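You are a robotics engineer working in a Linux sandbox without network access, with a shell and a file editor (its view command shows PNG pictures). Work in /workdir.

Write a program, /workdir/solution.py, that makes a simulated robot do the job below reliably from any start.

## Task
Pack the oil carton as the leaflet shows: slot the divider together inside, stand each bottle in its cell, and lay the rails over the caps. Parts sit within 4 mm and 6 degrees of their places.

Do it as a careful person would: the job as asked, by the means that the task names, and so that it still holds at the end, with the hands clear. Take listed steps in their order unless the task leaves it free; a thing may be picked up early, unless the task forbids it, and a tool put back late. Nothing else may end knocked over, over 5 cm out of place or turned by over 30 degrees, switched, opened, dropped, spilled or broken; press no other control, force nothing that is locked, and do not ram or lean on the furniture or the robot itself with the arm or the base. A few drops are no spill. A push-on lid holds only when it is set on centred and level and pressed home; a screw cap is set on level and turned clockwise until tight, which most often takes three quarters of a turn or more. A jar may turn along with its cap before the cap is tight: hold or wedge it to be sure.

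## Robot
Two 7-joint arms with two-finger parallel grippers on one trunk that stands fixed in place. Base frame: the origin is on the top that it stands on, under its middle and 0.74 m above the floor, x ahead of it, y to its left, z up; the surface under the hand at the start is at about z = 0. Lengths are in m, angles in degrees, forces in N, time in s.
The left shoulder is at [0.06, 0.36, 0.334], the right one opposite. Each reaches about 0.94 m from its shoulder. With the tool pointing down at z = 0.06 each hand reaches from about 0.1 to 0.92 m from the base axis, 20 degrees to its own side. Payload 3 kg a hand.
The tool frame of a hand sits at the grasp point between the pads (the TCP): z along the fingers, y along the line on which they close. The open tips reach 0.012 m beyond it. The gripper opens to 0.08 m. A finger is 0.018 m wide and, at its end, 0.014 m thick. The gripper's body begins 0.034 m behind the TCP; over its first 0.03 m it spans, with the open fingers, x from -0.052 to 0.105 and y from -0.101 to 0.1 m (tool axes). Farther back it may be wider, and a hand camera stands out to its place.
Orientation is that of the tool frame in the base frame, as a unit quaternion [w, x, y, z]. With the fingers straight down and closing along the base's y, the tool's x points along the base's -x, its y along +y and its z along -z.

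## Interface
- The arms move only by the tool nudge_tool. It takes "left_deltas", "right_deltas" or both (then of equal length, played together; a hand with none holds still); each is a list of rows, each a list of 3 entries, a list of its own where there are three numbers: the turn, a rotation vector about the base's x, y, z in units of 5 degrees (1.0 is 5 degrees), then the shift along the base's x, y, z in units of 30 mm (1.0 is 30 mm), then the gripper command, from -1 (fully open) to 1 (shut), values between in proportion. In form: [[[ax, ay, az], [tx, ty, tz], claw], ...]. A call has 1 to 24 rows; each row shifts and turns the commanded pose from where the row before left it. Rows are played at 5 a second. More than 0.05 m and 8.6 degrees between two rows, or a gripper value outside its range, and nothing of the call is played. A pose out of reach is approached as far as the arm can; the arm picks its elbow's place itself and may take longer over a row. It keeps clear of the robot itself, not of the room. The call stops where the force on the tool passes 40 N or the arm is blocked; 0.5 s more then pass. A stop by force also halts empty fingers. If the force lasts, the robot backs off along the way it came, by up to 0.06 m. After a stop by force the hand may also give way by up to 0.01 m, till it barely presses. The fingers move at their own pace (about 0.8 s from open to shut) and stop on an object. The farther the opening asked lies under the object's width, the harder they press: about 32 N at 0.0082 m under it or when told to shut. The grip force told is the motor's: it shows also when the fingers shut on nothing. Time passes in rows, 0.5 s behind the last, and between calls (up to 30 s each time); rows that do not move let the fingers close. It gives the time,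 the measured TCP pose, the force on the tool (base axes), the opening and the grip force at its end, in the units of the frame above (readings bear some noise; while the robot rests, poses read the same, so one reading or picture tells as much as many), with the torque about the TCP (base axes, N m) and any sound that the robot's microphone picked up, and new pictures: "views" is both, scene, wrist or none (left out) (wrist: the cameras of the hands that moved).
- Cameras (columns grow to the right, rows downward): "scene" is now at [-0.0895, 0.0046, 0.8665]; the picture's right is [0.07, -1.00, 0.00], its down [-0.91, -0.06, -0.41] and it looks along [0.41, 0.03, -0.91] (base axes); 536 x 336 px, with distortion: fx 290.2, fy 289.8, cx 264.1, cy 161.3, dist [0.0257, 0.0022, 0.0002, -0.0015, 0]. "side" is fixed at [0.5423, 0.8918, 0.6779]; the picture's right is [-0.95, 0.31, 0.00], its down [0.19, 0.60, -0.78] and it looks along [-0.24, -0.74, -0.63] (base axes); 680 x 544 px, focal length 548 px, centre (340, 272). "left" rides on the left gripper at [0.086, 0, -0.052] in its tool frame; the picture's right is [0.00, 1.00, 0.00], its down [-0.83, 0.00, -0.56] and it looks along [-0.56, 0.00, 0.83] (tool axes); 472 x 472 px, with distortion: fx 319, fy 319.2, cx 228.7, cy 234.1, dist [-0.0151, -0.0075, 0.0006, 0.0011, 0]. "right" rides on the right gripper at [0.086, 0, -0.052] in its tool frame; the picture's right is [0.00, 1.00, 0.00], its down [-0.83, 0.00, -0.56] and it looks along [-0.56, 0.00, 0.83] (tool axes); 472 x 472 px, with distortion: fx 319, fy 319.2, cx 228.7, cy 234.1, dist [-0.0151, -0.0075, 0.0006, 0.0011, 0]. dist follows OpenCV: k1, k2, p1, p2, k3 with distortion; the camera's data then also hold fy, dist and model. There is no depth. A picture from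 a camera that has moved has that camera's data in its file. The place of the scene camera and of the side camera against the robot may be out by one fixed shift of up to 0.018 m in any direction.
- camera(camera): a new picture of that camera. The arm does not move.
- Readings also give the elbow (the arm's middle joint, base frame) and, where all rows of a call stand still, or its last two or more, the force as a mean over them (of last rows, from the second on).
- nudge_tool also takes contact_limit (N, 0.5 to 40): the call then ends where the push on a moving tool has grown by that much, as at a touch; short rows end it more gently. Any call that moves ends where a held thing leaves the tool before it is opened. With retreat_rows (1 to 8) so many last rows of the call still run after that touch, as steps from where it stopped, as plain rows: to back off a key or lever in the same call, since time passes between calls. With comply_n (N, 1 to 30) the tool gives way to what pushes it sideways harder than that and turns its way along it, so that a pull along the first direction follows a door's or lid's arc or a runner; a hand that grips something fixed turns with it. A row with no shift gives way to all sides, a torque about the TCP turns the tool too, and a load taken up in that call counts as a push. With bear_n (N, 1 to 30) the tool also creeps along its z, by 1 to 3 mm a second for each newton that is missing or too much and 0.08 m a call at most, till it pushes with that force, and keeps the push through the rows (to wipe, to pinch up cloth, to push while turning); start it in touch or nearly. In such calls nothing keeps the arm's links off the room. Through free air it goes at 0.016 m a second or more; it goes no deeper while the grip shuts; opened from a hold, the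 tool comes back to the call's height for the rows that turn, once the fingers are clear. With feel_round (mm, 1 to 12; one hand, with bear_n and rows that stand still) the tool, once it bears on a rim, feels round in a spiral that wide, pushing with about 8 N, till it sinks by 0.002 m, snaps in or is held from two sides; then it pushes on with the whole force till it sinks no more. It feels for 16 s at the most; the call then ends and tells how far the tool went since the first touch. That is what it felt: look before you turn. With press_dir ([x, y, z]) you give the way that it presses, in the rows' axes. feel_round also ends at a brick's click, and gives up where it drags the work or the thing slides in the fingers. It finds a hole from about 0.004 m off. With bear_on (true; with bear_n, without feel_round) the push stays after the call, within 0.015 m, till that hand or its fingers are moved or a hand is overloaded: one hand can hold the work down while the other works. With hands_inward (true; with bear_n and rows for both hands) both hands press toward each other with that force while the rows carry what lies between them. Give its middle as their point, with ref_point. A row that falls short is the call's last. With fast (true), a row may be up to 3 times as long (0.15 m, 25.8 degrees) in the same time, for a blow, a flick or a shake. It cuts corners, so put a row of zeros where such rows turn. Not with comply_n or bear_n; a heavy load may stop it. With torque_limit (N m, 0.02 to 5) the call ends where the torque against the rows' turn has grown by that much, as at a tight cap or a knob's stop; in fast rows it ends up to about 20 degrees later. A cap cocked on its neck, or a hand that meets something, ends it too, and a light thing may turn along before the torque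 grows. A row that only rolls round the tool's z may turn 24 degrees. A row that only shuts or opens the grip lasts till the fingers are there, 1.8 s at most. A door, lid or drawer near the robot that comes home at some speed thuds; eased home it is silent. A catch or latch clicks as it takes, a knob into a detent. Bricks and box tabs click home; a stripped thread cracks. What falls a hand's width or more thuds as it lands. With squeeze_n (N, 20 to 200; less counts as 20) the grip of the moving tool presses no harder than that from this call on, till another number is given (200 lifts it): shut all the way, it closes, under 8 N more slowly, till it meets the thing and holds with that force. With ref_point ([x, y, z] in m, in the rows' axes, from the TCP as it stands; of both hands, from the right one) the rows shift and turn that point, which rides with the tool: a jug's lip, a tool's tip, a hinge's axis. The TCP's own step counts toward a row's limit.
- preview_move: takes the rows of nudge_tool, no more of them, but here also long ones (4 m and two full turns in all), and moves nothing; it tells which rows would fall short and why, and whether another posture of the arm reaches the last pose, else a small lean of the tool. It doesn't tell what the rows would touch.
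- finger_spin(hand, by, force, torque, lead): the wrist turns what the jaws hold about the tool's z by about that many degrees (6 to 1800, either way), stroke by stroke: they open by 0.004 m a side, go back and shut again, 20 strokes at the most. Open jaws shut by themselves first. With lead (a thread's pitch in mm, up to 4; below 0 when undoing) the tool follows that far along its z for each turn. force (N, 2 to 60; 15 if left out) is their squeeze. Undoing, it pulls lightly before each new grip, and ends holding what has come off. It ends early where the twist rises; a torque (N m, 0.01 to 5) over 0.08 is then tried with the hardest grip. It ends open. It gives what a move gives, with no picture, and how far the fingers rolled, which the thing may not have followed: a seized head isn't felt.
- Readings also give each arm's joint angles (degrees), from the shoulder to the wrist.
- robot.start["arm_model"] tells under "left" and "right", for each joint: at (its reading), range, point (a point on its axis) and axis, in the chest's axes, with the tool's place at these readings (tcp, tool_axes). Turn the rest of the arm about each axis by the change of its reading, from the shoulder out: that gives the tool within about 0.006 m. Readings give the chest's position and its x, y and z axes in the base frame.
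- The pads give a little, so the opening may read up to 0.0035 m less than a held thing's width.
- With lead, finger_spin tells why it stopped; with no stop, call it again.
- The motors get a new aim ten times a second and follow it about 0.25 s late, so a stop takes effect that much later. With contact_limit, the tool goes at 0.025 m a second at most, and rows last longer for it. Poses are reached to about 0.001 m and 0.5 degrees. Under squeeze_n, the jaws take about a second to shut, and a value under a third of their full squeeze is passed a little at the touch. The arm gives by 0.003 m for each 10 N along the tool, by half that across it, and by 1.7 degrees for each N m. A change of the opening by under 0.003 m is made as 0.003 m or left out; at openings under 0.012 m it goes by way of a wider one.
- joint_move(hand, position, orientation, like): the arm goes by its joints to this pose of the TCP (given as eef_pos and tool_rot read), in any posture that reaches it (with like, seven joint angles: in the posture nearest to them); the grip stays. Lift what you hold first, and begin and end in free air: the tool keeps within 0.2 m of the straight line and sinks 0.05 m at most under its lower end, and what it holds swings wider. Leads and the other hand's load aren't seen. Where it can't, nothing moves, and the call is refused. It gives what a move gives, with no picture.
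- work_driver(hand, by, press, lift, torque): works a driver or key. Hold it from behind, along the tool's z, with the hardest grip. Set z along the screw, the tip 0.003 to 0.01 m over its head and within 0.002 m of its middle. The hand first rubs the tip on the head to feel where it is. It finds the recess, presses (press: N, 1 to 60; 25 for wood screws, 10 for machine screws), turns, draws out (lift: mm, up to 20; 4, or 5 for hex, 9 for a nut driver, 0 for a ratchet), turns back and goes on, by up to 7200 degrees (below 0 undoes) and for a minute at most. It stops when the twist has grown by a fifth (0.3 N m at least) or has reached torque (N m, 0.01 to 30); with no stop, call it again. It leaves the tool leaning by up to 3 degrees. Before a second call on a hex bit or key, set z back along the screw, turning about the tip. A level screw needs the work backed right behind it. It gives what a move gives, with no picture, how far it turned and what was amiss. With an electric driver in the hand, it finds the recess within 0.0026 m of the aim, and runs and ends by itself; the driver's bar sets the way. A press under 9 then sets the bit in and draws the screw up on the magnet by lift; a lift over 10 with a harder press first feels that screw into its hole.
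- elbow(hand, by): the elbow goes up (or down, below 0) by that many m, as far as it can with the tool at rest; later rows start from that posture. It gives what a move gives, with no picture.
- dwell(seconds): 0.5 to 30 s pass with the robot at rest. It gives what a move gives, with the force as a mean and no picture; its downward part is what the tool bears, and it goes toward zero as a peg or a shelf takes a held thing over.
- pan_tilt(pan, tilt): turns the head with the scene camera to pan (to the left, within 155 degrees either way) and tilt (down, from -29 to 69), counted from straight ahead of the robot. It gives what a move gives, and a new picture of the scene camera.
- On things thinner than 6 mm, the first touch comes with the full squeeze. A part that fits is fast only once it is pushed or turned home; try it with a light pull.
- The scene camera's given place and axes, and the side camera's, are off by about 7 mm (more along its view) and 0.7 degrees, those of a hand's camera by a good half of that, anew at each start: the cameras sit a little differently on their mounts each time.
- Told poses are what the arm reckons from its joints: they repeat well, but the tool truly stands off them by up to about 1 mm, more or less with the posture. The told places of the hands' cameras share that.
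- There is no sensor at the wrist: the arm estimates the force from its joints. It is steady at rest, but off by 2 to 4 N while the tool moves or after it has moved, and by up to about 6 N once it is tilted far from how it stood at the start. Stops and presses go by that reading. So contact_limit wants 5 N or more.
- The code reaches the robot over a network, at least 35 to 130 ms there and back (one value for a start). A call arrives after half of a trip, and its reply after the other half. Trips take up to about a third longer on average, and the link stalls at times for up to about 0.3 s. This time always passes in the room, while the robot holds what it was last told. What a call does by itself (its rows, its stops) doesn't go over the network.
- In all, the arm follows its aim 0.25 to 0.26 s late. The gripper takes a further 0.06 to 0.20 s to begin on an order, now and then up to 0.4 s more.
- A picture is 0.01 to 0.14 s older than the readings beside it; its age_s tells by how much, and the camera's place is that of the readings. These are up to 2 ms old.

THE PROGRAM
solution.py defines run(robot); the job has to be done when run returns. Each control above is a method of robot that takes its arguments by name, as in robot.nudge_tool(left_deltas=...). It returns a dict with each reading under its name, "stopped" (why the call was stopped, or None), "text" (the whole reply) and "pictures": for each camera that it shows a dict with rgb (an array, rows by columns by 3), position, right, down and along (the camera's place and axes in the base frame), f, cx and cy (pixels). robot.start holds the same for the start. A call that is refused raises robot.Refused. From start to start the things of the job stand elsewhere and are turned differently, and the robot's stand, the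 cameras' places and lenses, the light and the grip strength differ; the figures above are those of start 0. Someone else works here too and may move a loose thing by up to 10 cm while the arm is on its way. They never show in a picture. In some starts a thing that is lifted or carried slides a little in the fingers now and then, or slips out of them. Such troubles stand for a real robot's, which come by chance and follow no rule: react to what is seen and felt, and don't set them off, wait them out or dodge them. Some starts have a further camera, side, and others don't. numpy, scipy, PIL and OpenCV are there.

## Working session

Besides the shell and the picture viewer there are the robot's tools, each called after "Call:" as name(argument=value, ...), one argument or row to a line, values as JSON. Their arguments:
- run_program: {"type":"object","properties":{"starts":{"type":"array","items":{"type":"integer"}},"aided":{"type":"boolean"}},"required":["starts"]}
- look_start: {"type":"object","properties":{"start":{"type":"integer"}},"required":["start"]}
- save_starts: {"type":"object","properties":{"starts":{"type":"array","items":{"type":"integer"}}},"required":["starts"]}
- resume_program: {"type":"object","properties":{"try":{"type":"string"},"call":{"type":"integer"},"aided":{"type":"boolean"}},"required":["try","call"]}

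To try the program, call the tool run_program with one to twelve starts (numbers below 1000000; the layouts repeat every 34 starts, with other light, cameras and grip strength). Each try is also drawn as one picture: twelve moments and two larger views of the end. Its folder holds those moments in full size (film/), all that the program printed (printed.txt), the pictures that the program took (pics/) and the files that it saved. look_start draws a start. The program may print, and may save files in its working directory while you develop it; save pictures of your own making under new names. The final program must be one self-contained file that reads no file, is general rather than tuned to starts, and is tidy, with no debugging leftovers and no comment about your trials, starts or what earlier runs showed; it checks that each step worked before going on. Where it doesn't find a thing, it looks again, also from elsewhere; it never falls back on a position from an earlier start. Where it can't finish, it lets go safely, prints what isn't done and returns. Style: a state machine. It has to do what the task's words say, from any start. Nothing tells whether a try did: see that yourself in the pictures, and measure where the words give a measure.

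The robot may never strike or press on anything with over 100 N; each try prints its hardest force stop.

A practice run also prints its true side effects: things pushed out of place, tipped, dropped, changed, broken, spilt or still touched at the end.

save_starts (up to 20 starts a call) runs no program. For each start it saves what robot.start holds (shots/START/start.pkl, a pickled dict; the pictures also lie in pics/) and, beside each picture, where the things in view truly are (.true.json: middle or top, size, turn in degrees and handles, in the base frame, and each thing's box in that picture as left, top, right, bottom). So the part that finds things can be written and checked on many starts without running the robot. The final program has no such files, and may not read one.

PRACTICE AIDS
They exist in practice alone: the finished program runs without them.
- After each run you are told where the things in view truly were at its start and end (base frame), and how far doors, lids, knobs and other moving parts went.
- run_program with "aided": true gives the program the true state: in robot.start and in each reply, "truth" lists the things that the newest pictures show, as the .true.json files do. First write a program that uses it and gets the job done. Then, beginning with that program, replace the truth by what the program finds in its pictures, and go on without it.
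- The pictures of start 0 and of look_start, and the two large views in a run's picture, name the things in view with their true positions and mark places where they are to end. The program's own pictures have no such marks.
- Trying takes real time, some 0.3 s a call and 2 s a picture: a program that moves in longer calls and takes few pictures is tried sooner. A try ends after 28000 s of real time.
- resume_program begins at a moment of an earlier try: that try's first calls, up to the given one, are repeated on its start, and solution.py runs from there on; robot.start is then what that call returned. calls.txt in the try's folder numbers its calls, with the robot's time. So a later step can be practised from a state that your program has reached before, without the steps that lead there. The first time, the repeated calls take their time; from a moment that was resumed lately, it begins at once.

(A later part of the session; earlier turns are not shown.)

```bash
cd /workdir && sed -n 2459,2756p solution.py
```

```text
    # -------- states that fetch one part

    def choose(self):
        """Plans the next move, in the order of the leaflet."""
        scene, slot = self.scene, self.scene.next_slot()
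        if not self.inspected and (slot is None or slot.kind == "rail" and not scene.packed(("rail",))):
            return State.INSPECT
        if slot is None or slot.tries == MOST_TRIES:
            return State.FINISH
        if scene.misses(slot.kind) and not self.searched:
            return State.SEARCH
        parts = ([part for part in scene.loose if part.slot is slot]
                 or [part for part in scene.loose if part.kind == slot.kind and part.slot is None])
        self.move = self.planner.plan(slot, parts) if parts else None
        if self.move is None:
            if parts and parts[0].slot is slot and is_seated(slot.kind, parts[0].frame, scene.frame_of(slot), 0.0055):
                print(f"A part ({slot.kind}) sits a little off its place and can't be taken again.")
                scene.settle(parts[0])
                return State.CHOOSE
            return State.SURVEY
        slot.tries, self.overlooked = slot.tries + 1, False
        return State.APPROACH

    def approach(self):
        """Goes over the part and down to it, measuring it on the way."""
        arm, part, pick = self.move.arm, self.move.part, self.move.pick
        grip = inverse(part.frame) @ pick.frame @ self.move.hold
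        part.failures += 1
        if not (self.crew.go(arm, pick.joints) and arm.can_slide(part.frame @ grip)):
            return State.CHOOSE
        hover, self.whereabouts = arm.tool, part.middle()
        for close in (False, True):
            if close and not arm.slide(backed_off(part.frame @ grip), opening=max(pick.opening, LOOKING_OPENING)):
                touched = arm.stopped
                arm.barred.append(pick.joints)
                arm.slide(hover, opening=FULL_OPENING)
                return State.SURVEY if touched else State.CHOOSE
            frame = self.find_again(arm.look(), part, close)
            if frame is None:
                arm.slide(hover, opening=FULL_OPENING)
                if part.slot is not None:
                    self.scene.take(part)
                return State.SURVEY
            pick.frame, part.frame = frame @ inverse(part.frame) @ pick.frame, frame
            if not close and part.slot is not None and is_seated(part.kind, frame, self.scene.frame_of(part.slot)):
                self.scene.settle(part)
                return State.CHOOSE
        return State.DRAG if self.move.how.grip is Grip.PRESS else State.GRASP

    def find_again(self, view, part, close):
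        """The part's frame in a view from over it, or None. One view can only confirm where a stray strip lies."""
        if not part.astray:
            return sight(view, part, close)
        confirmed = close or refine_plate(self.scene.edge_maps([view]), part.kind, part.frame)[1] > 0.05
        return part.frame if confirmed else None

    @staticmethod
    def reach_in(move):
        """Takes the fingers the last stretch to the hold, or on till they touch; tells whether they are there."""
        arm, goal = move.arm, move.pick.frame @ move.hold
        arm.slide(backed_off(goal, 0.025), opening=move.pick.opening)
        if not move.how.sink:
            return arm.slide(goal, step=0.008, contact_limit=TOUCH)
        arm.slide(backed_off(goal, -move.how.sink), step=0.004, contact_limit=LIGHT_TOUCH)
        return (goal - arm.tool)[:3, 3] @ way_up(goal) > -0.004

    def take_hold(self, move):
        """Grips the move's part and makes it the arm's load; tells whether that worked. If not, the hand backs off."""
        arm, part, how, pick = move.arm, move.part, move.how, move.pick
        if self.reach_in(move):
            arm.grip(how.clasp, squeeze_n=how.squeeze)
        else:
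            arm.barred.append(pick.joints)
        if not how.width[0] < arm.opening < how.width[1]:
            arm.grip(pick.opening)
            self.lift(move)
            arm.grip(FULL_OPENING)
            return False
        view, in_hand = arm.look(), inverse(move.hold)
        in_hand[[0, 2], 3] = (inverse(view.tool) @ pick.frame)[[0, 2], 3]
        arm.load = Load(part, how, in_hand, view, in_hand)
        return True

    @staticmethod
    def lift(move):
        goal = move.pick.frame @ move.hold
        return move.arm.slide(backed_off(goal), shifted(goal, move.pick.lift))

    def grasp(self):
        """Grips the part and lifts it."""
        move, arm, part = self.move, self.move.arm, self.move.part
        if not self.take_hold(move):
            return State.SURVEY
        self.scene.take(part)
        if self.lift(move) and part.kind == "rail":
            arm.load.measure(arm.look())
        return State.HAND_OVER if move.slot is not None and move.how.grip is Grip.ASTRIDE else State.CARRY

    def drag(self):
        """Slides a lying part along the table under the closed fingertips; then it is looked for anew."""
        move, arm = self.move, self.move.arm
        shift = (move.goal - move.part.frame)[:3, 3] * (1, 1, 0)
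        if self.reach_in(move):
            arm.slide(shifted(arm.tool, shift), step=0.008, bear_n=LIGHT_TOUCH, press_dir=(-UP).tolist())
            self.whereabouts = move.part.middle() + shift
        arm.rise_to(arm.tool[2, 3] + move.pick.lift[2])
        arm.grip(FULL_OPENING)
        return State.SURVEY

    def hand_over(self):
        """The other hand takes a strip that is held across its width by its top edge."""
        move, giver, load = self.move, self.move.arm, self.move.arm.load
        move.attempts += 1
        meeting = self.planner.meeting(move, inverse(load.in_hand)) if move.attempts <= MOST_ATTEMPTS else None
        if meeting is None:
            return State.PUT_BACK
        posture, onward = meeting
        taker, pick = onward.arm, onward.pick
        grip = pick.frame @ onward.hold
        if not (self.crew.go(giver, posture) and self.crew.travel(taker, pick.joints)
                and taker.can_slide(grip) and taker.slide(backed_off(grip), opening=LOOKING_OPENING)):
            return State.HAND_OVER
        frame, score = fit_strip(taker.look(), load.part.kind, pick.frame, (0.002, 0.007, 0.002, 0, 5))
        if score > 0.35:
            pick.frame = frame
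        if not self.take_hold(onward):
            return State.HAND_OVER
        giver.load, onward.attempts, self.move = None, 0, onward
        giver.grip(load.how.release)
        giver.slide(withdrawn(giver.tool, pick.frame))
        giver.grip(FULL_OPENING)
        return State.CARRY

    def carry(self):
        """Takes the held part over its goal, by choice with the camera over the carton."""
        move, arm, how = self.move, self.move.arm, self.move.how
        if move.slot is not None:
            move.goal = self.scene.frame_of(move.slot)
        hold = inverse(arm.load.in_hand)
        inward = (*self.scene.carton[:2], 0) - move.goal[:3, 3] if move.slot is not None else np.zeros(3)
        for swings in SWINGS:
            places = options(self.planner.space(arm), how, move.goal, [hold], how.release, how.drops, swings)
            places.sort(key=lambda way: way.cost + way_cost(arm.joints, way.joints) - 12 * inward @ way.frame[:3, 0])
            for place in places[:12:1 + len(places) // 8]:
                if self.crew.go(arm, place.joints) and arm.can_slide(shifted(place.frame, place.drop * UP) @ hold):
                    move.place = place
                    return State.SET_DOWN if move.slot is None else State.INSERT
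                if arm.lost_load():
                    return State.LOST
        return State.PUT_BACK

    # -------- states that leave one part

    def insert(self):
        """Measures the held part and the carton once more, and guides the part down into its slot."""
        move, arm, load, kind = self.move, self.move.arm, self.move.arm.load, self.move.part.kind
        move.attempts += 1
        if move.attempts > MOST_ATTEMPTS:
            return State.PUT_BACK
        view = arm.look()
        still = self.load_kept_still(view)
        if load.hangs_askew() and move.slot.tries < MOST_TRIES / 2:
            return State.PUT_BACK
        if not still:
            return State.CARRY
        if not self.confirm_carton(arm, view):
            return State.CARRY if self.overlook([arm]) else State.SURVEY
        seat = self.scene.frame_of(move.slot) @ inverse(move.goal) @ move.place.frame
        hold, hover, self.overlooked = inverse(load.in_hand), arm.tool[2, 3], False
        above, *steps = [seat @ frame @ hold for frame in entry(kind, move.attempts)]
        if (arm.slide(above) and (not steps or arm.slide(*steps, step=0.004, contact_limit=TOUCH))
                and not arm.lost_load()):
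            self.lower(arm, shifted(seat, move.place.drop * UP))
        if arm.lost_load():
            return State.LOST
        if kind not in COLOURS:
            load.measure(arm.look())
        error = inverse(seat) @ arm.tool @ load.in_hand
        if apply(error, part_points(kind))[:, 2].max() > part_size(kind)[2] + move.how.engaged:
            arm.rise_to(hover)
            return State.INSERT
        move.part.frame, move.part.slot = seat, move.slot
        self.release(arm, hover)
        return State.VERIFY

    def load_kept_still(self, view):
        """Measures the held part; tells whether the arm's planned posture still suits it."""
        load = self.move.arm.load
        planned = load.in_hand
        load.measure(view, keen=self.move.attempts in (2, 4))
        return np.abs(load.in_hand - planned).max() < 0.06

    @staticmethod
    def lower(arm, frame):
        """Lowers the held part to the frame; after a touch it tries once more, a little more firmly."""
        for limit in (TOUCH, 1.5 * TOUCH):
            if arm.slide(frame @ inverse(arm.load.in_hand), step=0.01, contact_limit=limit) or arm.lost_load():
                break
            if (arm.tool @ arm.load.in_hand)[2, 3] - frame[2, 3] > arm.load.how.engaged:
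                break

    @staticmethod
    def release(arm, hover):
        how, arm.load = arm.load.how, None
        arm.grip(how.release)
        arm.slide(backed_off(arm.tool))
        arm.rise_to(hover, FULL_OPENING)

    def put_back(self):
        """Gives up this grip: the part goes to a free place, or back to where it came from."""
        move, part = self.move, self.move.part
        frames = [] if part.kind in STRIP_LENGTH else [frame for frame, _ in self.planner.spare_goals(part)]
        frames += [part.frame] if part.slot is None else []
        frames = [frame for frame in frames if not any(np.allclose(frame, goal) for goal in move.tried)]
        if not frames:
            return State.FINISH
        move.slot, move.goal = None, frames[0]
        move.tried.append(frames[0])
        return State.CARRY

    def set_down(self):
        """Leaves the held part on the table, where it can be taken better."""
        move, arm, part = self.move, self.move.arm, self.move.part
        hover = arm.tool[2, 3]
        if not self.load_kept_still(arm.look()):
            return State.CARRY
        arm.slide(shifted(move.place.frame, 0.1 * UP) @ inverse(arm.load.in_hand))
        self.lower(arm, shifted(move.place.frame, move.place.drop * UP))
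        if arm.lost_load():
            return State.LOST
        if (arm.tool @ arm.load.in_hand)[2, 3] - move.goal[2, 3] > 0.012:
            arm.rise_to(hover)
            return State.PUT_BACK
        self.release(arm, hover)
        part.frame, part.slot, part.failures, part.set_aside = move.place.frame, None, 0, True
        if part.astray:
            self.whereabouts = part.middle()
            return State.SURVEY
        self.scene.leave(part)
        return State.CHOOSE

    # -------- states that check the work

    def check(self, view, part):
        """Marks the part's slot as filled if the view shows it seated; a badly seated part counts as loose."""
        seat = part.frame
        part.frame = sight(view, part)
        part.slot.filled = part.frame is not None and is_seated(part.kind, part.frame, seat)
        if part.frame is not None and not part.slot.filled:
            self.scene.loose.append(part)
        return part.slot.filled

    def verify(self):
        """Looks whether the part that was let go sits in its slot."""
        arm, part = self.move.arm, self.move.part
        view, in_carton = arm.look(), inverse(spot_pose(self.scene.carton)) @ part.frame
        if not self.confirm_carton(arm, view):
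            self.overlook([arm])
        part.frame = spot_pose(self.scene.carton) @ in_carton
        if self.check(view, part):
            self.surveys, self.inspected = 0, False
            arm.barred.clear()
        return State.CHOOSE if part.frame is not None else State.SURVEY

    def inspect(self):
        """Checks the top layer as a whole: the bottles before the rails go on, and the rails at the end."""
        scene = self.scene
        view = self.overlook(self.arms)
        if view is None:
            return State.SURVEY
        for part in scene.top_layer():
            if view.sees(part_hull(part.kind, part.frame)).mean() > 0.6:
                self.check(view, part)
        self.inspected = True
        return State.CHOOSE

    def lost(self):
        """The part has left the fingers: the hand goes up, and the part is looked for."""
        arm = self.move.arm
        arm.load, self.whereabouts = None, arm.tool[:3, 3]
        arm.rise_to(0.22)
        arm.grip(FULL_OPENING)
        return State.SURVEY

    def finish(self):
        """Sets down what is still held and takes the hands clear."""
        for arm in self.arms:
            if arm.load is not None:
                height = apply(arm.tool, arm.load.points())[:, 2].min()
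                arm.slide(shifted(arm.tool, -height * UP), step=0.01, contact_limit=TOUCH)
                self.release(arm, 0.25)
        for arm in sorted(self.arms, key=lambda arm: arm.tool[2, 3]):
            self.crew.park(arm)
        return State.STOP


def run(robot):
    Job(robot).run()
```

Call:
run_program(
  starts=[340,341,342,344,345,346,347,348,349,350,351,352],
)

```text
start 340: the program ran to its end; ended at 616 s after 462 calls; force stops 0; side effects: none; picture: runs/037_start340/film.png
truly, at the start (base frame, m): oil carton middle [0.316, 0.0, 0.038], turned -84.0 degrees; short strip middle [0.37, 0.179, 0.039], turned -168.0 degrees; short strip middle [0.363, 0.213, 0.039], turned -168.0 degrees; short strip middle [0.356, 0.247, 0.039], turned -168.0 degrees; long strip middle [0.348, 0.282, 0.039], turned -168.0 degrees; long strip middle [0.341, 0.316, 0.039], turned -168.0 degrees; blue oil bottle middle [0.157, 0.08, 0.048], turned 99.0 degrees; green oil bottle middle [0.348, -0.199, 0.048], turned -86.0 degrees; green oil bottle middle [0.448, -0.122, 0.048], turned -63.0 degrees; blue oil bottle middle [0.471, -0.4, 0.048], turned -91.0 degrees; orange oil bottle middle [0.083, -0.012, 0.048], turned 93.0 degrees; orange oil bottle middle [0.372, -0.464, 0.048], turned 173.0 degrees; orange oil bottle middle [0.334, -0.271, 0.048], turned -41.0 degrees; orange oil bottle middle [0.522, -0.202, 0.048], turned -155.0 degrees; blue oil bottle middle [0.466, -0.02, 0.048], turned 20.0 degrees; green oil bottle middle [0.168, -0.215, 0.048], turned 112.0 degrees
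truly, at the end (base frame, m): oil carton middle [0.313, 0.001, 0.038], turned -84.0 degrees; short strip middle [0.318, -0.048, 0.037], turned -174.0 degrees; short strip middle [0.314, 0.001, 0.037], turned -174.0 degrees; short strip middle [0.308, 0.05, 0.037], turned -174.0 degrees; long strip middle [0.338, 0.004, 0.037], turned 96.0 degrees; long strip middle [0.289, -0.002, 0.037], turned 96.0 degrees; blue oil bottle middle [0.257, 0.069, 0.054], turned 135.0 degrees; green oil bottle middle [0.267, -0.028, 0.054], turned -65.0 degrees; green oil bottle middle [0.364, -0.019, 0.054], turned -57.0 degrees; blue oil bottle middle [0.272, -0.077, 0.054], turned -55.0 degrees; orange oil bottle middle [0.306, 0.075, 0.054], turned 24.0 degrees; orange oil bottle middle [0.315, -0.022, 0.054], turned -121.0 degrees; orange oil bottle middle [0.311, 0.025, 0.054], turned -35.0 degrees; orange oil bottle middle [0.321, -0.072, 0.054], turned -104.0 degrees; blue oil bottle middle [0.354, 0.079, 0.054], turned -169.0 degrees; green oil bottle middle [0.264, 0.02, 0.054], turned 87.0 degrees
The carton is packed.

start 341: the program ran to its end; ended at 663 s after 494 calls; force stops 0; side effects: none; picture: runs/037_start341/film.png
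truly, at the start (base frame, m): oil carton middle [0.176, 0.051, 0.038], turned -74.0 degrees; short strip middle [0.339, 0.24, 0.039], turned -177.0 degrees; short strip middle [0.337, 0.274, 0.039], turned -177.0 degrees; short strip middle [0.335, 0.309, 0.039], turned -177.0 degrees; long strip middle [0.333, 0.344, 0.039], turned -177.0 degrees; long strip middle [0.331, 0.379, 0.039], turned -177.0 degrees; blue oil bottle middle [0.359, -0.15, 0.048], turned -179.0 degrees; green oil bottle middle [0.088, -0.125, 0.048], turned 178.0 degrees; green oil bottle middle [0.454, -0.37, 0.048], turned 146.0 degrees; blue oil bottle middle [0.484, -0.001, 0.048], turned -111.0 degrees; orange oil bottle middle [0.147, -0.208, 0.048], turned -4.0 degrees; orange oil bottle middle [0.331, -0.225, 0.048], turned -142.0 degrees; orange oil bottle middle [0.499, -0.249, 0.048], turned -102.0 degrees; orange oil bottle middle [0.177, -0.304, 0.048], turned -97.0 degrees; blue oil bottle middle [0.362, 0.018, 0.048], turned -43.0 degrees; green oil bottle middle [0.347, 0.145, 0.048], turned -176.0 degrees
truly, at the end (base frame, m): oil carton middle [0.174, 0.052, 0.038], turned -74.0 degrees; short strip middle [0.162, 0.098, 0.037], turned -164.0 degrees; short strip middle [0.174, 0.052, 0.037], turned -164.0 degrees; short strip middle [0.188, 0.005, 0.037], turned -164.0 degrees; long strip middle [0.198, 0.058, 0.037], turned 106.0 degrees; long strip middle [0.151, 0.045, 0.037], turned 106.0 degrees; blue oil bottle middle [0.147, -0.034, 0.054], turned -178.0 degrees; green oil bottle middle [0.121, 0.061, 0.054], turned 149.0 degrees; green oil bottle middle [0.229, 0.041, 0.054], turned 162.0 degrees; blue oil bottle middle [0.202, 0.136, 0.054], turned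 114.0 degrees; orange oil bottle middle [0.167, 0.075, 0.054], turned -33.0 degrees; orange oil bottle middle [0.18, 0.028, 0.054], turned -111.0 degrees; orange oil bottle middle [0.195, -0.019, 0.054], turned -56.0 degrees; orange oil bottle middle [0.154, 0.122, 0.054], turned -112.0 degrees; blue oil bottle middle [0.242, -0.006, 0.054], turned -11.0 degrees; green oil bottle middle [0.215, 0.089, 0.054], turned -174.0 degrees
The carton is packed.

start 342: the program ran to its end; ended at 696 s after 509 calls; force stops 0; side effects: none; picture: runs/037_start342/film.png
truly, at the start (base frame, m): oil carton middle [0.314, 0.02, 0.038], turned -90.0 degrees; short strip middle [0.417, 0.164, 0.039], turned 179.0 degrees; short strip middle [0.418, 0.199, 0.039], turned 179.0 degrees; short strip middle [0.418, 0.234, 0.039], turned 179.0 degrees; long strip middle [0.419, 0.269, 0.039], turned 179.0 degrees; long strip middle [0.42, 0.304, 0.039], turned 179.0 degrees; blue oil bottle middle [0.128, -0.022, 0.048], turned 34.0 degrees; green oil bottle middle [0.065, -0.226, 0.048], turned -88.0 degrees; green oil bottle middle [0.299, -0.153, 0.048], turned -53.0 degrees; blue oil bottle middle [0.293, -0.275, 0.048], turned -153.0 degrees; orange oil bottle middle [0.399, -0.262, 0.048], turned -2.0 degrees; orange oil bottle middle [0.517, -0.246, 0.048], turned 170.0 degrees; orange oil bottle middle [0.19, -0.128, 0.048], turned -124.0 degrees; orange oil bottle middle [0.41, -0.186, 0.048], turned 135.0 degrees; blue oil bottle middle [0.434, -0.073, 0.048], turned -37.0 degrees; green oil bottle middle [0.344, -0.369, 0.048], turned 15.0 degrees
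truly, at the end (base frame, m): oil carton middle [0.311, 0.021, 0.038], turned -90.0 degrees; short strip middle [0.311, -0.027, 0.037], turned -180.0 degrees; short strip middle [0.312, 0.071, 0.037], turned 180.0 degrees; short strip middle [0.311, 0.021, 0.037], turned -180.0 degrees; long strip middle [0.287, 0.022, 0.037], turned 90.0 degrees; long strip middle [0.336, 0.022, 0.037], turned 90.0 degrees; blue oil bottle middle [0.262, 0.096, 0.054], turned 34.0 degrees; green oil bottle middle [0.262, 0.046, 0.054], turned -134.0 degrees; green oil bottle middle [0.36, -0.002, 0.054], turned -12.0 degrees; blue oil bottle middle [0.36, 0.095, 0.054], turned -138.0 degrees; orange oil bottle middle [0.311, 0.046, 0.054], turned 13.0 degrees; orange oil bottle middle [0.311, -0.003, 0.054], turned -175.0 degrees; orange oil bottle middle [0.311, 0.096, 0.054], turned -125.0 degrees; orange oil bottle middle [0.311, -0.052, 0.054], turned -164.0 degrees; blue oil bottle middle [0.261, -0.05, 0.054], turned -8.0 degrees; green oil bottle middle [0.262, -0.003, 0.054], turned 15.0 degrees
The carton is packed.

start 344: the program ran to its end; ended at 601 s after 464 calls; force stops 0; side effects: none; picture: runs/037_start344/film.png
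truly, at the start (base frame, m): oil carton middle [0.305, 0.015, 0.038], turned -92.0 degrees; short strip middle [0.369, 0.177, 0.039], turned -177.0 degrees; short strip middle [0.368, 0.212, 0.039], turned -177.0 degrees; short strip middle [0.366, 0.247, 0.039], turned -177.0 degrees; long strip middle [0.364, 0.282, 0.039], turned -177.0 degrees; long strip middle [0.363, 0.317, 0.039], turned -177.0 degrees; blue oil bottle middle [0.185, -0.346, 0.048], turned -6.0 degrees; green oil bottle middle [0.176, 0.104, 0.048], turned 80.0 degrees; green oil bottle middle [0.439, -0.11, 0.048], turned -173.0 degrees; blue oil bottle middle [0.406, -0.178, 0.048], turned -22.0 degrees; orange oil bottle middle [0.349, -0.311, 0.048], turned -153.0 degrees; orange oil bottle middle [0.171, -0.193, 0.048], turned -19.0 degrees; orange oil bottle middle [0.086, -0.198, 0.048], turned -57.0 degrees; orange oil bottle middle [0.502, -0.247, 0.048], turned 105.0 degrees; blue oil bottle middle [0.243, -0.245, 0.048], turned -132.0 degrees; green oil bottle middle [0.5, -0.362, 0.048], turned 171.0 degrees
truly, at the end (base frame, m): oil carton middle [0.303, 0.017, 0.038], turned -91.0 degrees; short strip middle [0.303, -0.032, 0.037], turned 179.0 degrees; short strip middle [0.305, 0.066, 0.037], turned 179.0 degrees; short strip middle [0.304, 0.016, 0.037], turned 179.0 degrees; long strip middle [0.328, 0.016, 0.037], turned 89.0 degrees; long strip middle [0.279, 0.017, 0.037], turned 89.0 degrees; blue oil bottle middle [0.257, 0.091, 0.054], turned -8.0 degrees; green oil bottle middle [0.256, 0.042, 0.054], turned 19.0 degrees; green oil bottle middle [0.351, -0.009, 0.054], turned -144.0 degrees; blue oil bottle middle [0.252, -0.055, 0.054], turned -8.0 degrees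; orange oil bottle middle [0.304, -0.007, 0.054], turned -125.0 degrees; orange oil bottle middle [0.304, 0.042, 0.054], turned -5.0 degrees; orange oil bottle middle [0.305, 0.09, 0.054], turned -44.0 degrees; orange oil bottle middle [0.301, -0.057, 0.054], turned 163.0 degrees; blue oil bottle middle [0.355, 0.09, 0.054], turned -118.0 degrees; green oil bottle middle [0.353, 0.039, 0.054], turned -175.0 degrees
The carton is packed.

start 345: the program ran to its end; ended at 672 s after 523 calls; force stops 0; side effects: none; picture: runs/037_start345/film.png
truly, at the start (base frame, m): oil carton middle [0.302, 0.016, 0.038], turned -93.0 degrees; short strip middle [0.355, 0.177, 0.039], turned 178.0 degrees; short strip middle [0.356, 0.212, 0.039], turned 178.0 degrees; short strip middle [0.357, 0.247, 0.039], turned 178.0 degrees; long strip middle [0.358, 0.282, 0.039], turned 178.0 degrees; long strip middle [0.359, 0.317, 0.039], turned 178.0 degrees; blue oil bottle middle [0.42, -0.157, 0.048], turned -2.0 degrees; green oil bottle middle [0.334, -0.189, 0.048], turned -151.0 degrees; green oil bottle middle [0.498, -0.258, 0.048], turned 18.0 degrees; blue oil bottle middle [0.074, -0.087, 0.048], turned 150.0 degrees; orange oil bottle middle [0.176, -0.041, 0.048], turned -29.0 degrees; orange oil bottle middle [0.135, -0.223, 0.048], turned 32.0 degrees; orange oil bottle middle [0.277, -0.322, 0.048], turned 166.0 degrees; orange oil bottle middle [0.415, -0.282, 0.048], turned -156.0 degrees; blue oil bottle middle [0.623, -0.209, 0.048], turned -16.0 degrees; green oil bottle middle [0.248, -0.22, 0.048], turned -159.0 degrees
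truly, at the end (base frame, m): oil carton middle [0.301, 0.017, 0.038], turned -93.0 degrees; short strip middle [0.305, 0.066, 0.037], turned 177.0 degrees; short strip middle [0.302, 0.017, 0.037], turned 177.0 degrees; short strip middle [0.299, -0.031, 0.037], turned 177.0 degrees; long strip middle [0.326, 0.016, 0.037], turned 87.0 degrees; long strip middle [0.277, 0.018, 0.037], turned 87.0 degrees; blue oil bottle middle [0.346, -0.058, 0.054], turned 8.0 degrees; green oil bottle middle [0.352, 0.04, 0.054], turned -169.0 degrees; green oil bottle middle [0.348, -0.01, 0.054], turned 30.0 degrees; blue oil bottle middle [0.256, 0.094, 0.054], turned 131.0 degrees; orange oil bottle middle [0.299, -0.006, 0.054], turned -62.0 degrees; orange oil bottle middle [0.304, 0.091, 0.054], turned 59.0 degrees; orange oil bottle middle [0.303, 0.04, 0.054], turned 87.0 degrees; orange oil bottle middle [0.298, -0.056, 0.054], turned -84.0 degrees; blue oil bottle middle [0.354, 0.086, 0.054], turned 146.0 degrees; green oil bottle middle [0.255, 0.043, 0.054], turned -177.0 degrees
The carton is packed.

start 346: the program ran to its end; ended at 659 s after 495 calls; force stops 0; side effects: none; picture: runs/037_start346/film.png
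truly, at the start (base frame, m): oil carton middle [0.205, 0.016, 0.038], turned 16.0 degrees; short strip middle [0.402, 0.169, 0.039], turned 178.0 degrees; short strip middle [0.403, 0.204, 0.039], turned 178.0 degrees; short strip middle [0.404, 0.239, 0.039], turned 178.0 degrees; long strip middle [0.406, 0.274, 0.039], turned 178.0 degrees; long strip middle [0.407, 0.309, 0.039], turned 178.0 degrees; blue oil bottle middle [0.473, 0.099, 0.048], turned 146.0 degrees; green oil bottle middle [0.196, -0.411, 0.048], turned -148.0 degrees; green oil bottle middle [0.414, -0.129, 0.048], turned -39.0 degrees; blue oil bottle middle [0.341, -0.136, 0.048], turned -155.0 degrees; orange oil bottle middle [0.155, -0.233, 0.048], turned 56.0 degrees; orange oil bottle middle [0.406, -0.221, 0.048], turned 119.0 degrees; orange oil bottle middle [0.478, 0.016, 0.048], turned 158.0 degrees; orange oil bottle middle [0.321, -0.229, 0.048], turned 135.0 degrees; blue oil bottle middle [0.533, -0.254, 0.048], turned 2.0 degrees; green oil bottle middle [0.357, -0.395, 0.048], turned 37.0 degrees
truly, at the end (base frame, m): oil carton middle [0.203, 0.018, 0.038], turned 16.0 degrees; short strip middle [0.203, 0.019, 0.037], turned 107.0 degrees; short strip middle [0.156, 0.005, 0.037], turned 107.0 degrees; short strip middle [0.251, 0.032, 0.037], turned 106.0 degrees; long strip middle [0.21, -0.005, 0.037], turned -164.0 degrees; long strip middle [0.197, 0.042, 0.037], turned -164.0 degrees; blue oil bottle middle [0.147, -0.049, 0.054], turned 177.0 degrees; green oil bottle middle [0.213, 0.072, 0.054], turned -147.0 degrees; green oil bottle middle [0.166, 0.058, 0.054], turned -22.0 degrees; blue oil bottle middle [0.118, 0.045, 0.054], turned 161.0 degrees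; orange oil bottle middle [0.275, 0.039, 0.054], turned 28.0 degrees; orange oil bottle middle [0.18, 0.012, 0.054], turned 150.0 degrees; orange oil bottle middle [0.133, -0.002, 0.054], turned 159.0 degrees; orange oil bottle middle [0.227, 0.026, 0.054], turned 167.0 degrees; blue oil bottle middle [0.287, -0.009, 0.054], turned 33.0 degrees; green oil bottle middle [0.24, -0.021, 0.054], turned 113.0 degrees
The carton is packed.

start 347: the program ran to its end; ended at 614 s after 485 calls; force stops 0; side effects: none; picture: runs/037_start347/film.png
truly, at the start (base frame, m): oil carton middle [0.341, 0.01, 0.038], turned 2.0 degrees; short strip middle [0.31, 0.182, 0.039], turned 158.0 degrees; short strip middle [0.323, 0.215, 0.039], turned 158.0 degrees; short strip middle [0.336, 0.247, 0.039], turned 158.0 degrees; long strip middle [0.35, 0.279, 0.039], turned 158.0 degrees; long strip middle [0.363, 0.312, 0.039], turned 158.0 degrees; blue oil bottle middle [0.113, -0.122, 0.048], turned -10.0 degrees; green oil bottle middle [0.204, -0.141, 0.048], turned 101.0 degrees; green oil bottle middle [0.364, -0.213, 0.048], turned -136.0 degrees; blue oil bottle middle [0.178, 0.014, 0.048], turned -16.0 degrees; orange oil bottle middle [0.185, -0.264, 0.048], turned -49.0 degrees; orange oil bottle middle [0.291, -0.276, 0.048], turned -109.0 degrees; orange oil bottle middle [0.508, -0.413, 0.048], turned 75.0 degrees; orange oil bottle middle [0.326, -0.124, 0.048], turned 178.0 degrees; blue oil bottle middle [0.391, -0.14, 0.048], turned -146.0 degrees; green oil bottle middle [0.21, -0.342, 0.048], turned 169.0 degrees
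truly, at the end (base frame, m): oil carton middle [0.339, 0.011, 0.038], turned 2.0 degrees; short strip middle [0.339, 0.011, 0.037], turned 92.0 degrees; short strip middle [0.29, 0.01, 0.037], turned 92.0 degrees; short strip middle [0.388, 0.012, 0.037], turned 91.0 degrees; long strip middle [0.338, 0.036, 0.037], turned -178.0 degrees; long strip middle [0.339, -0.013, 0.037], turned -178.0 degrees; blue oil bottle middle [0.411, 0.062, 0.054], turned -68.0 degrees; green oil bottle middle [0.365, -0.036, 0.054], turned 103.0 degrees; green oil bottle middle [0.314, 0.059, 0.054], turned 151.0 degrees; blue oil bottle middle [0.413, -0.036, 0.054], turned 46.0 degrees; orange oil bottle middle [0.412, 0.013, 0.054], turned -78.0 degrees; orange oil bottle middle [0.363, 0.013, 0.054], turned -137.0 degrees; orange oil bottle middle [0.266, 0.008, 0.054], turned 137.0 degrees; orange oil bottle middle [0.315, 0.01, 0.054], turned -150.0 degrees; blue oil bottle middle [0.264, 0.057, 0.054], turned -174.0 degrees; green oil bottle middle [0.362, 0.061, 0.054], turned 155.0 degrees
The carton is packed.

start 348: the program ran to its end; ended at 612 s after 470 calls; force stops 0; side effects: none; picture: runs/037_start348/film.png
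truly, at the start (base frame, m): oil carton middle [0.314, 0.02, 0.038], turned -90.0 degrees; short strip middle [0.297, 0.163, 0.039], turned 180.0 degrees; short strip middle [0.298, 0.198, 0.039], turned 180.0 degrees; short strip middle [0.298, 0.233, 0.039], turned 180.0 degrees; long strip middle [0.298, 0.268, 0.039], turned 180.0 degrees; long strip middle [0.298, 0.303, 0.039], turned 180.0 degrees; blue oil bottle middle [0.44, 0.059, 0.048], turned -42.0 degrees; green oil bottle middle [0.193, 0.002, 0.048], turned 111.0 degrees; green oil bottle middle [0.245, -0.44, 0.048], turned -117.0 degrees; blue oil bottle middle [0.278, -0.229, 0.048], turned 94.0 degrees; orange oil bottle middle [0.15, -0.168, 0.048], turned 169.0 degrees; orange oil bottle middle [0.135, -0.074, 0.048], turned 110.0 degrees; orange oil bottle middle [0.238, -0.15, 0.048], turned -57.0 degrees; orange oil bottle middle [0.556, -0.287, 0.048], turned 49.0 degrees; blue oil bottle middle [0.361, -0.293, 0.048], turned 78.0 degrees; green oil bottle middle [0.34, -0.137, 0.048], turned -157.0 degrees
truly, at the end (base frame, m): oil carton middle [0.311, 0.019, 0.038], turned -90.0 degrees; short strip middle [0.311, 0.068, 0.037], turned -180.0 degrees; short strip middle [0.311, 0.02, 0.037], turned -180.0 degrees; short strip middle [0.311, -0.03, 0.037], turned -180.0 degrees; long strip middle [0.335, 0.019, 0.037], turned 90.0 degrees; long strip middle [0.286, 0.019, 0.037], turned -90.0 degrees; blue oil bottle middle [0.262, -0.054, 0.054], turned 3.0 degrees; green oil bottle middle [0.36, 0.044, 0.054], turned 96.0 degrees; green oil bottle middle [0.262, 0.043, 0.054], turned -177.0 degrees; blue oil bottle middle [0.36, 0.094, 0.054], turned 18.0 degrees; orange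 oil bottle middle [0.312, 0.093, 0.054], turned -176.0 degrees; orange oil bottle middle [0.311, 0.045, 0.054], turned 110.0 degrees; orange oil bottle middle [0.312, -0.004, 0.054], turned -57.0 degrees; orange oil bottle middle [0.31, -0.057, 0.054], turned 109.0 degrees; blue oil bottle middle [0.263, 0.093, 0.054], turned 33.0 degrees; green oil bottle middle [0.261, -0.005, 0.054], turned -157.0 degrees
The carton is packed.

start 349: the program ran to its end; ended at 585 s after 460 calls; force stops 0; side effects: none; picture: runs/037_start349/film.png
truly, at the start (base frame, m): oil carton middle [0.314, 0.02, 0.038], turned -90.0 degrees; short strip middle [0.329, 0.17, 0.039], turned -173.0 degrees; short strip middle [0.325, 0.204, 0.039], turned -173.0 degrees; short strip middle [0.32, 0.239, 0.039], turned -173.0 degrees; long strip middle [0.316, 0.274, 0.039], turned -173.0 degrees; long strip middle [0.312, 0.309, 0.039], turned -173.0 degrees; blue oil bottle middle [0.1, -0.177, 0.048], turned -41.0 degrees; green oil bottle middle [0.101, -0.042, 0.048], turned 74.0 degrees; green oil bottle middle [0.265, -0.168, 0.048], turned -175.0 degrees; blue oil bottle middle [0.432, -0.215, 0.048], turned 1.0 degrees; orange oil bottle middle [0.218, -0.329, 0.048], turned -105.0 degrees; orange oil bottle middle [0.311, -0.458, 0.048], turned -176.0 degrees; orange oil bottle middle [0.484, -0.135, 0.048], turned -98.0 degrees; orange oil bottle middle [0.414, -0.405, 0.048], turned 112.0 degrees; blue oil bottle middle [0.509, -0.21, 0.048], turned 45.0 degrees; green oil bottle middle [0.207, -0.233, 0.048], turned -17.0 degrees
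truly, at the end (base frame, m): oil carton middle [0.312, 0.018, 0.038], turned -90.0 degrees; short strip middle [0.312, 0.018, 0.037], turned -180.0 degrees; short strip middle [0.312, -0.032, 0.037], turned -180.0 degrees; short strip middle [0.311, 0.066, 0.037], turned 180.0 degrees; long strip middle [0.336, 0.017, 0.037], turned -90.0 degrees; long strip middle [0.287, 0.017, 0.037], turned -90.0 degrees; blue oil bottle middle [0.263, 0.092, 0.054], turned -102.0 degrees; green oil bottle middle [0.361, 0.042, 0.054], turned 119.0 degrees; green oil bottle middle [0.262, -0.006, 0.054], turned 155.0 degrees; blue oil bottle middle [0.263, -0.057, 0.054], turned 1.0 degrees; orange oil bottle middle [0.312, 0.09, 0.054], turned -30.0 degrees; orange oil bottle middle [0.313, 0.043, 0.054], turned -176.0 degrees; orange oil bottle middle [0.313, -0.057, 0.054], turned -68.0 degrees; orange oil bottle middle [0.311, -0.007, 0.054], turned 143.0 degrees; blue oil bottle middle [0.361, -0.057, 0.054], turned 60.0 degrees; green oil bottle middle [0.263, 0.042, 0.054], turned -32.0 degrees
The carton is packed.

start 350: the program ran to its end; ended at 604 s after 475 calls; force stops 0; side effects: none; picture: runs/037_start350/film.png
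truly, at the start (base frame, m): oil carton middle [0.305, 0.027, 0.038], turned -90.0 degrees; short strip middle [0.38, 0.188, 0.039], turned -175.0 degrees; short strip middle [0.376, 0.223, 0.039], turned -175.0 degrees; short strip middle [0.373, 0.257, 0.039], turned -175.0 degrees; long strip middle [0.37, 0.292, 0.039], turned -175.0 degrees; long strip middle [0.366, 0.327, 0.039], turned -175.0 degrees; blue oil bottle middle [0.171, -0.133, 0.048], turned 15.0 degrees; green oil bottle middle [0.302, -0.144, 0.048], turned -23.0 degrees; green oil bottle middle [0.478, 0.062, 0.048], turned -12.0 degrees; blue oil bottle middle [0.176, -0.052, 0.048], turned -107.0 degrees; orange oil bottle middle [0.282, -0.291, 0.048], turned -72.0 degrees; orange oil bottle middle [0.16, -0.215, 0.048], turned 120.0 degrees; orange oil bottle middle [0.504, -0.24, 0.048], turned -169.0 degrees; orange oil bottle middle [0.388, -0.158, 0.048], turned 59.0 degrees; blue oil bottle middle [0.601, -0.302, 0.048], turned 160.0 degrees; green oil bottle middle [0.441, -0.03, 0.048], turned 177.0 degrees
truly, at the end (base frame, m): oil carton middle [0.303, 0.028, 0.038], turned -90.0 degrees; short strip middle [0.304, -0.021, 0.037], turned -179.0 degrees; short strip middle [0.303, 0.076, 0.037], turned -180.0 degrees; short strip middle [0.303, 0.028, 0.037], turned -179.0 degrees; long strip middle [0.328, 0.028, 0.037], turned 90.0 degrees; long strip middle [0.279, 0.027, 0.037], turned 90.0 degrees; blue oil bottle middle [0.254, 0.101, 0.054], turned 46.0 degrees; green oil bottle middle [0.253, 0.053, 0.054], turned -37.0 degrees; green oil bottle middle [0.352, 0.004, 0.054], turned -12.0 degrees; blue oil bottle middle [0.35, 0.101, 0.054], turned -61.0 degrees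; orange oil bottle middle [0.303, 0.052, 0.054], turned -102.0 degrees; orange oil bottle middle [0.302, 0.101, 0.054], turned 165.0 degrees; orange oil bottle middle [0.303, -0.047, 0.054], turned -93.0 degrees; orange oil bottle middle [0.303, 0.002, 0.054], turned 59.0 degrees; blue oil bottle middle [0.352, -0.048, 0.054], turned -155.0 degrees; green oil bottle middle [0.254, 0.003, 0.054], turned -168.0 degrees
The carton is packed.

start 351: the program ran to its end; ended at 754 s after 519 calls; force stops 0; side effects: none; picture: runs/037_start351/film.png
truly, at the start (base frame, m): oil carton middle [0.156, 0.158, 0.038], turned 177.0 degrees; short strip middle [0.334, 0.323, 0.039], turned -171.0 degrees; short strip middle [0.329, 0.357, 0.039], turned -171.0 degrees; short strip middle [0.324, 0.392, 0.039], turned -171.0 degrees; long strip middle [0.318, 0.426, 0.039], turned -171.0 degrees; long strip middle [0.313, 0.461, 0.039], turned -171.0 degrees; blue oil bottle middle [0.482, -0.134, 0.048], turned 10.0 degrees; green oil bottle middle [0.377, -0.022, 0.048], turned 7.0 degrees; green oil bottle middle [0.37, -0.14, 0.048], turned -103.0 degrees; blue oil bottle middle [0.379, 0.091, 0.048], turned -131.0 degrees; orange oil bottle middle [0.302, -0.052, 0.048], turned 27.0 degrees; orange oil bottle middle [0.305, 0.022, 0.048], turned 50.0 degrees; orange oil bottle middle [0.028, -0.092, 0.048], turned 11.0 degrees; orange oil bottle middle [0.314, -0.269, 0.048], turned -64.0 degrees; blue oil bottle middle [0.348, 0.256, 0.048], turned -175.0 degrees; green oil bottle middle [0.089, 0.016, 0.048], turned 98.0 degrees
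truly, at the end (base frame, m): oil carton middle [0.156, 0.159, 0.038], turned 177.0 degrees; short strip middle [0.107, 0.161, 0.037], turned 87.0 degrees; short strip middle [0.205, 0.157, 0.037], turned -93.0 degrees; short strip middle [0.156, 0.159, 0.037], turned 88.0 degrees; long strip middle [0.155, 0.135, 0.037], turned 177.0 degrees; long strip middle [0.157, 0.184, 0.037], turned 177.0 degrees; blue oil bottle middle [0.227, 0.105, 0.054], turned 37.0 degrees; green oil bottle middle [0.128, 0.112, 0.054], turned 49.0 degrees; green oil bottle middle [0.178, 0.109, 0.054], turned -47.0 degrees; blue oil bottle middle [0.232, 0.204, 0.054], turned -134.0 degrees; orange oil bottle middle [0.181, 0.158, 0.054], turned 24.0 degrees; orange oil bottle middle [0.082, 0.162, 0.054], turned -28.0 degrees; orange oil bottle middle [0.229, 0.155, 0.054], turned 23.0 degrees; orange oil bottle middle [0.131, 0.16, 0.054], turned -82.0 degrees; blue oil bottle middle [0.08, 0.113, 0.054], turned 138.0 degrees; green oil bottle middle [0.183, 0.206, 0.054], turned -10.0 degrees
The carton is packed.

start 352: the program ran to its end; ended at 675 s after 497 calls; force stops 0; side effects: none; picture: runs/037_start352/film.png
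truly, at the start (base frame, m): oil carton middle [0.264, 0.17, 0.038], turned -90.0 degrees; short strip middle [0.318, 0.329, 0.039], turned 161.0 degrees; short strip middle [0.329, 0.363, 0.039], turned 161.0 degrees; short strip middle [0.341, 0.396, 0.039], turned 161.0 degrees; long strip middle [0.352, 0.429, 0.039], turned 161.0 degrees; long strip middle [0.364, 0.462, 0.039], turned 161.0 degrees; blue oil bottle middle [0.285, 0.017, 0.048], turned -145.0 degrees; green oil bottle middle [0.124, 0.133, 0.048], turned -94.0 degrees; green oil bottle middle [0.399, 0.081, 0.048], turned 60.0 degrees; blue oil bottle middle [0.428, 0.23, 0.048], turned -149.0 degrees; orange oil bottle middle [0.074, -0.082, 0.048], turned -110.0 degrees; orange oil bottle middle [0.285, -0.064, 0.048], turned -163.0 degrees; orange oil bottle middle [0.178, -0.031, 0.048], turned 71.0 degrees; orange oil bottle middle [0.529, -0.123, 0.048], turned -31.0 degrees; blue oil bottle middle [0.512, -0.205, 0.048], turned 138.0 degrees; green oil bottle middle [0.243, -0.133, 0.048], turned 112.0 degrees
truly, at the end (base frame, m): oil carton middle [0.261, 0.172, 0.038], turned -90.0 degrees; short strip middle [0.262, 0.172, 0.037], turned 180.0 degrees; short strip middle [0.262, 0.22, 0.037], turned 180.0 degrees; short strip middle [0.261, 0.123, 0.037], turned 180.0 degrees; long strip middle [0.237, 0.172, 0.037], turned 90.0 degrees; long strip middle [0.286, 0.171, 0.037], turned 90.0 degrees; blue oil bottle middle [0.212, 0.246, 0.054], turned -130.0 degrees; green oil bottle middle [0.211, 0.198, 0.054], turned -80.0 degrees; green oil bottle middle [0.31, 0.147, 0.054], turned 89.0 degrees; blue oil bottle middle [0.31, 0.098, 0.054], turned -89.0 degrees; orange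 oil bottle middle [0.262, 0.246, 0.054], turned -95.0 degrees; orange oil bottle middle [0.261, 0.148, 0.054], turned -178.0 degrees; orange oil bottle middle [0.26, 0.196, 0.054], turned 26.0 degrees; orange oil bottle middle [0.261, 0.098, 0.054], turned 29.0 degrees; blue oil bottle middle [0.212, 0.1, 0.054], turned 138.0 degrees; green oil bottle middle [0.309, 0.196, 0.054], turned 156.0 degrees
The carton is packed.
```

```bash
cd /workdir && cp solution.py final_037.py && ls runs/037_start341 runs/037_start341/film; ls runs/037_start341/pics | tail -3; cat runs/037_start341/printed.txt | cut -c1-200; tail -4 runs/037_start341/calls.txt; cat $(ls runs/037_start341/pics/*.json | sort -t/ -k4 -n | tail -1) | cut -c1-900
```

```text
runs/037_start341:
calls.txt
film
film.png
pics
printed.txt
solution.py

runs/037_start341/film:
00_0s.png
01_26s.png
02_68s.png
03_93s.png
04_117s.png
05_146s.png
06_209s.png
07_265s.png
08_329s.png
09_414s.png
10_588s.png
11_663s.png
539_left.png
541_left.json
541_left.png
The carton is packed.
491 657.7 s camera
492 659.3 s joint_move
493 659.4 s camera
494 663.0 s joint_move
{"position": [0.1735, 0.055, 0.3308], "right": [0.2417, 0.9703, -0.0017], "down": [0.9703, -0.2417, 0.0079], "along": [0.0073, -0.0036, -1.0], "f": 319.0, "cx": 228.7, "cy": 234.1, "fy": 319.2, "dist": [-0.0151, -0.0075, 0.0006, 0.0011, 0], "model": "radial", "age_s": 0.044}
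```

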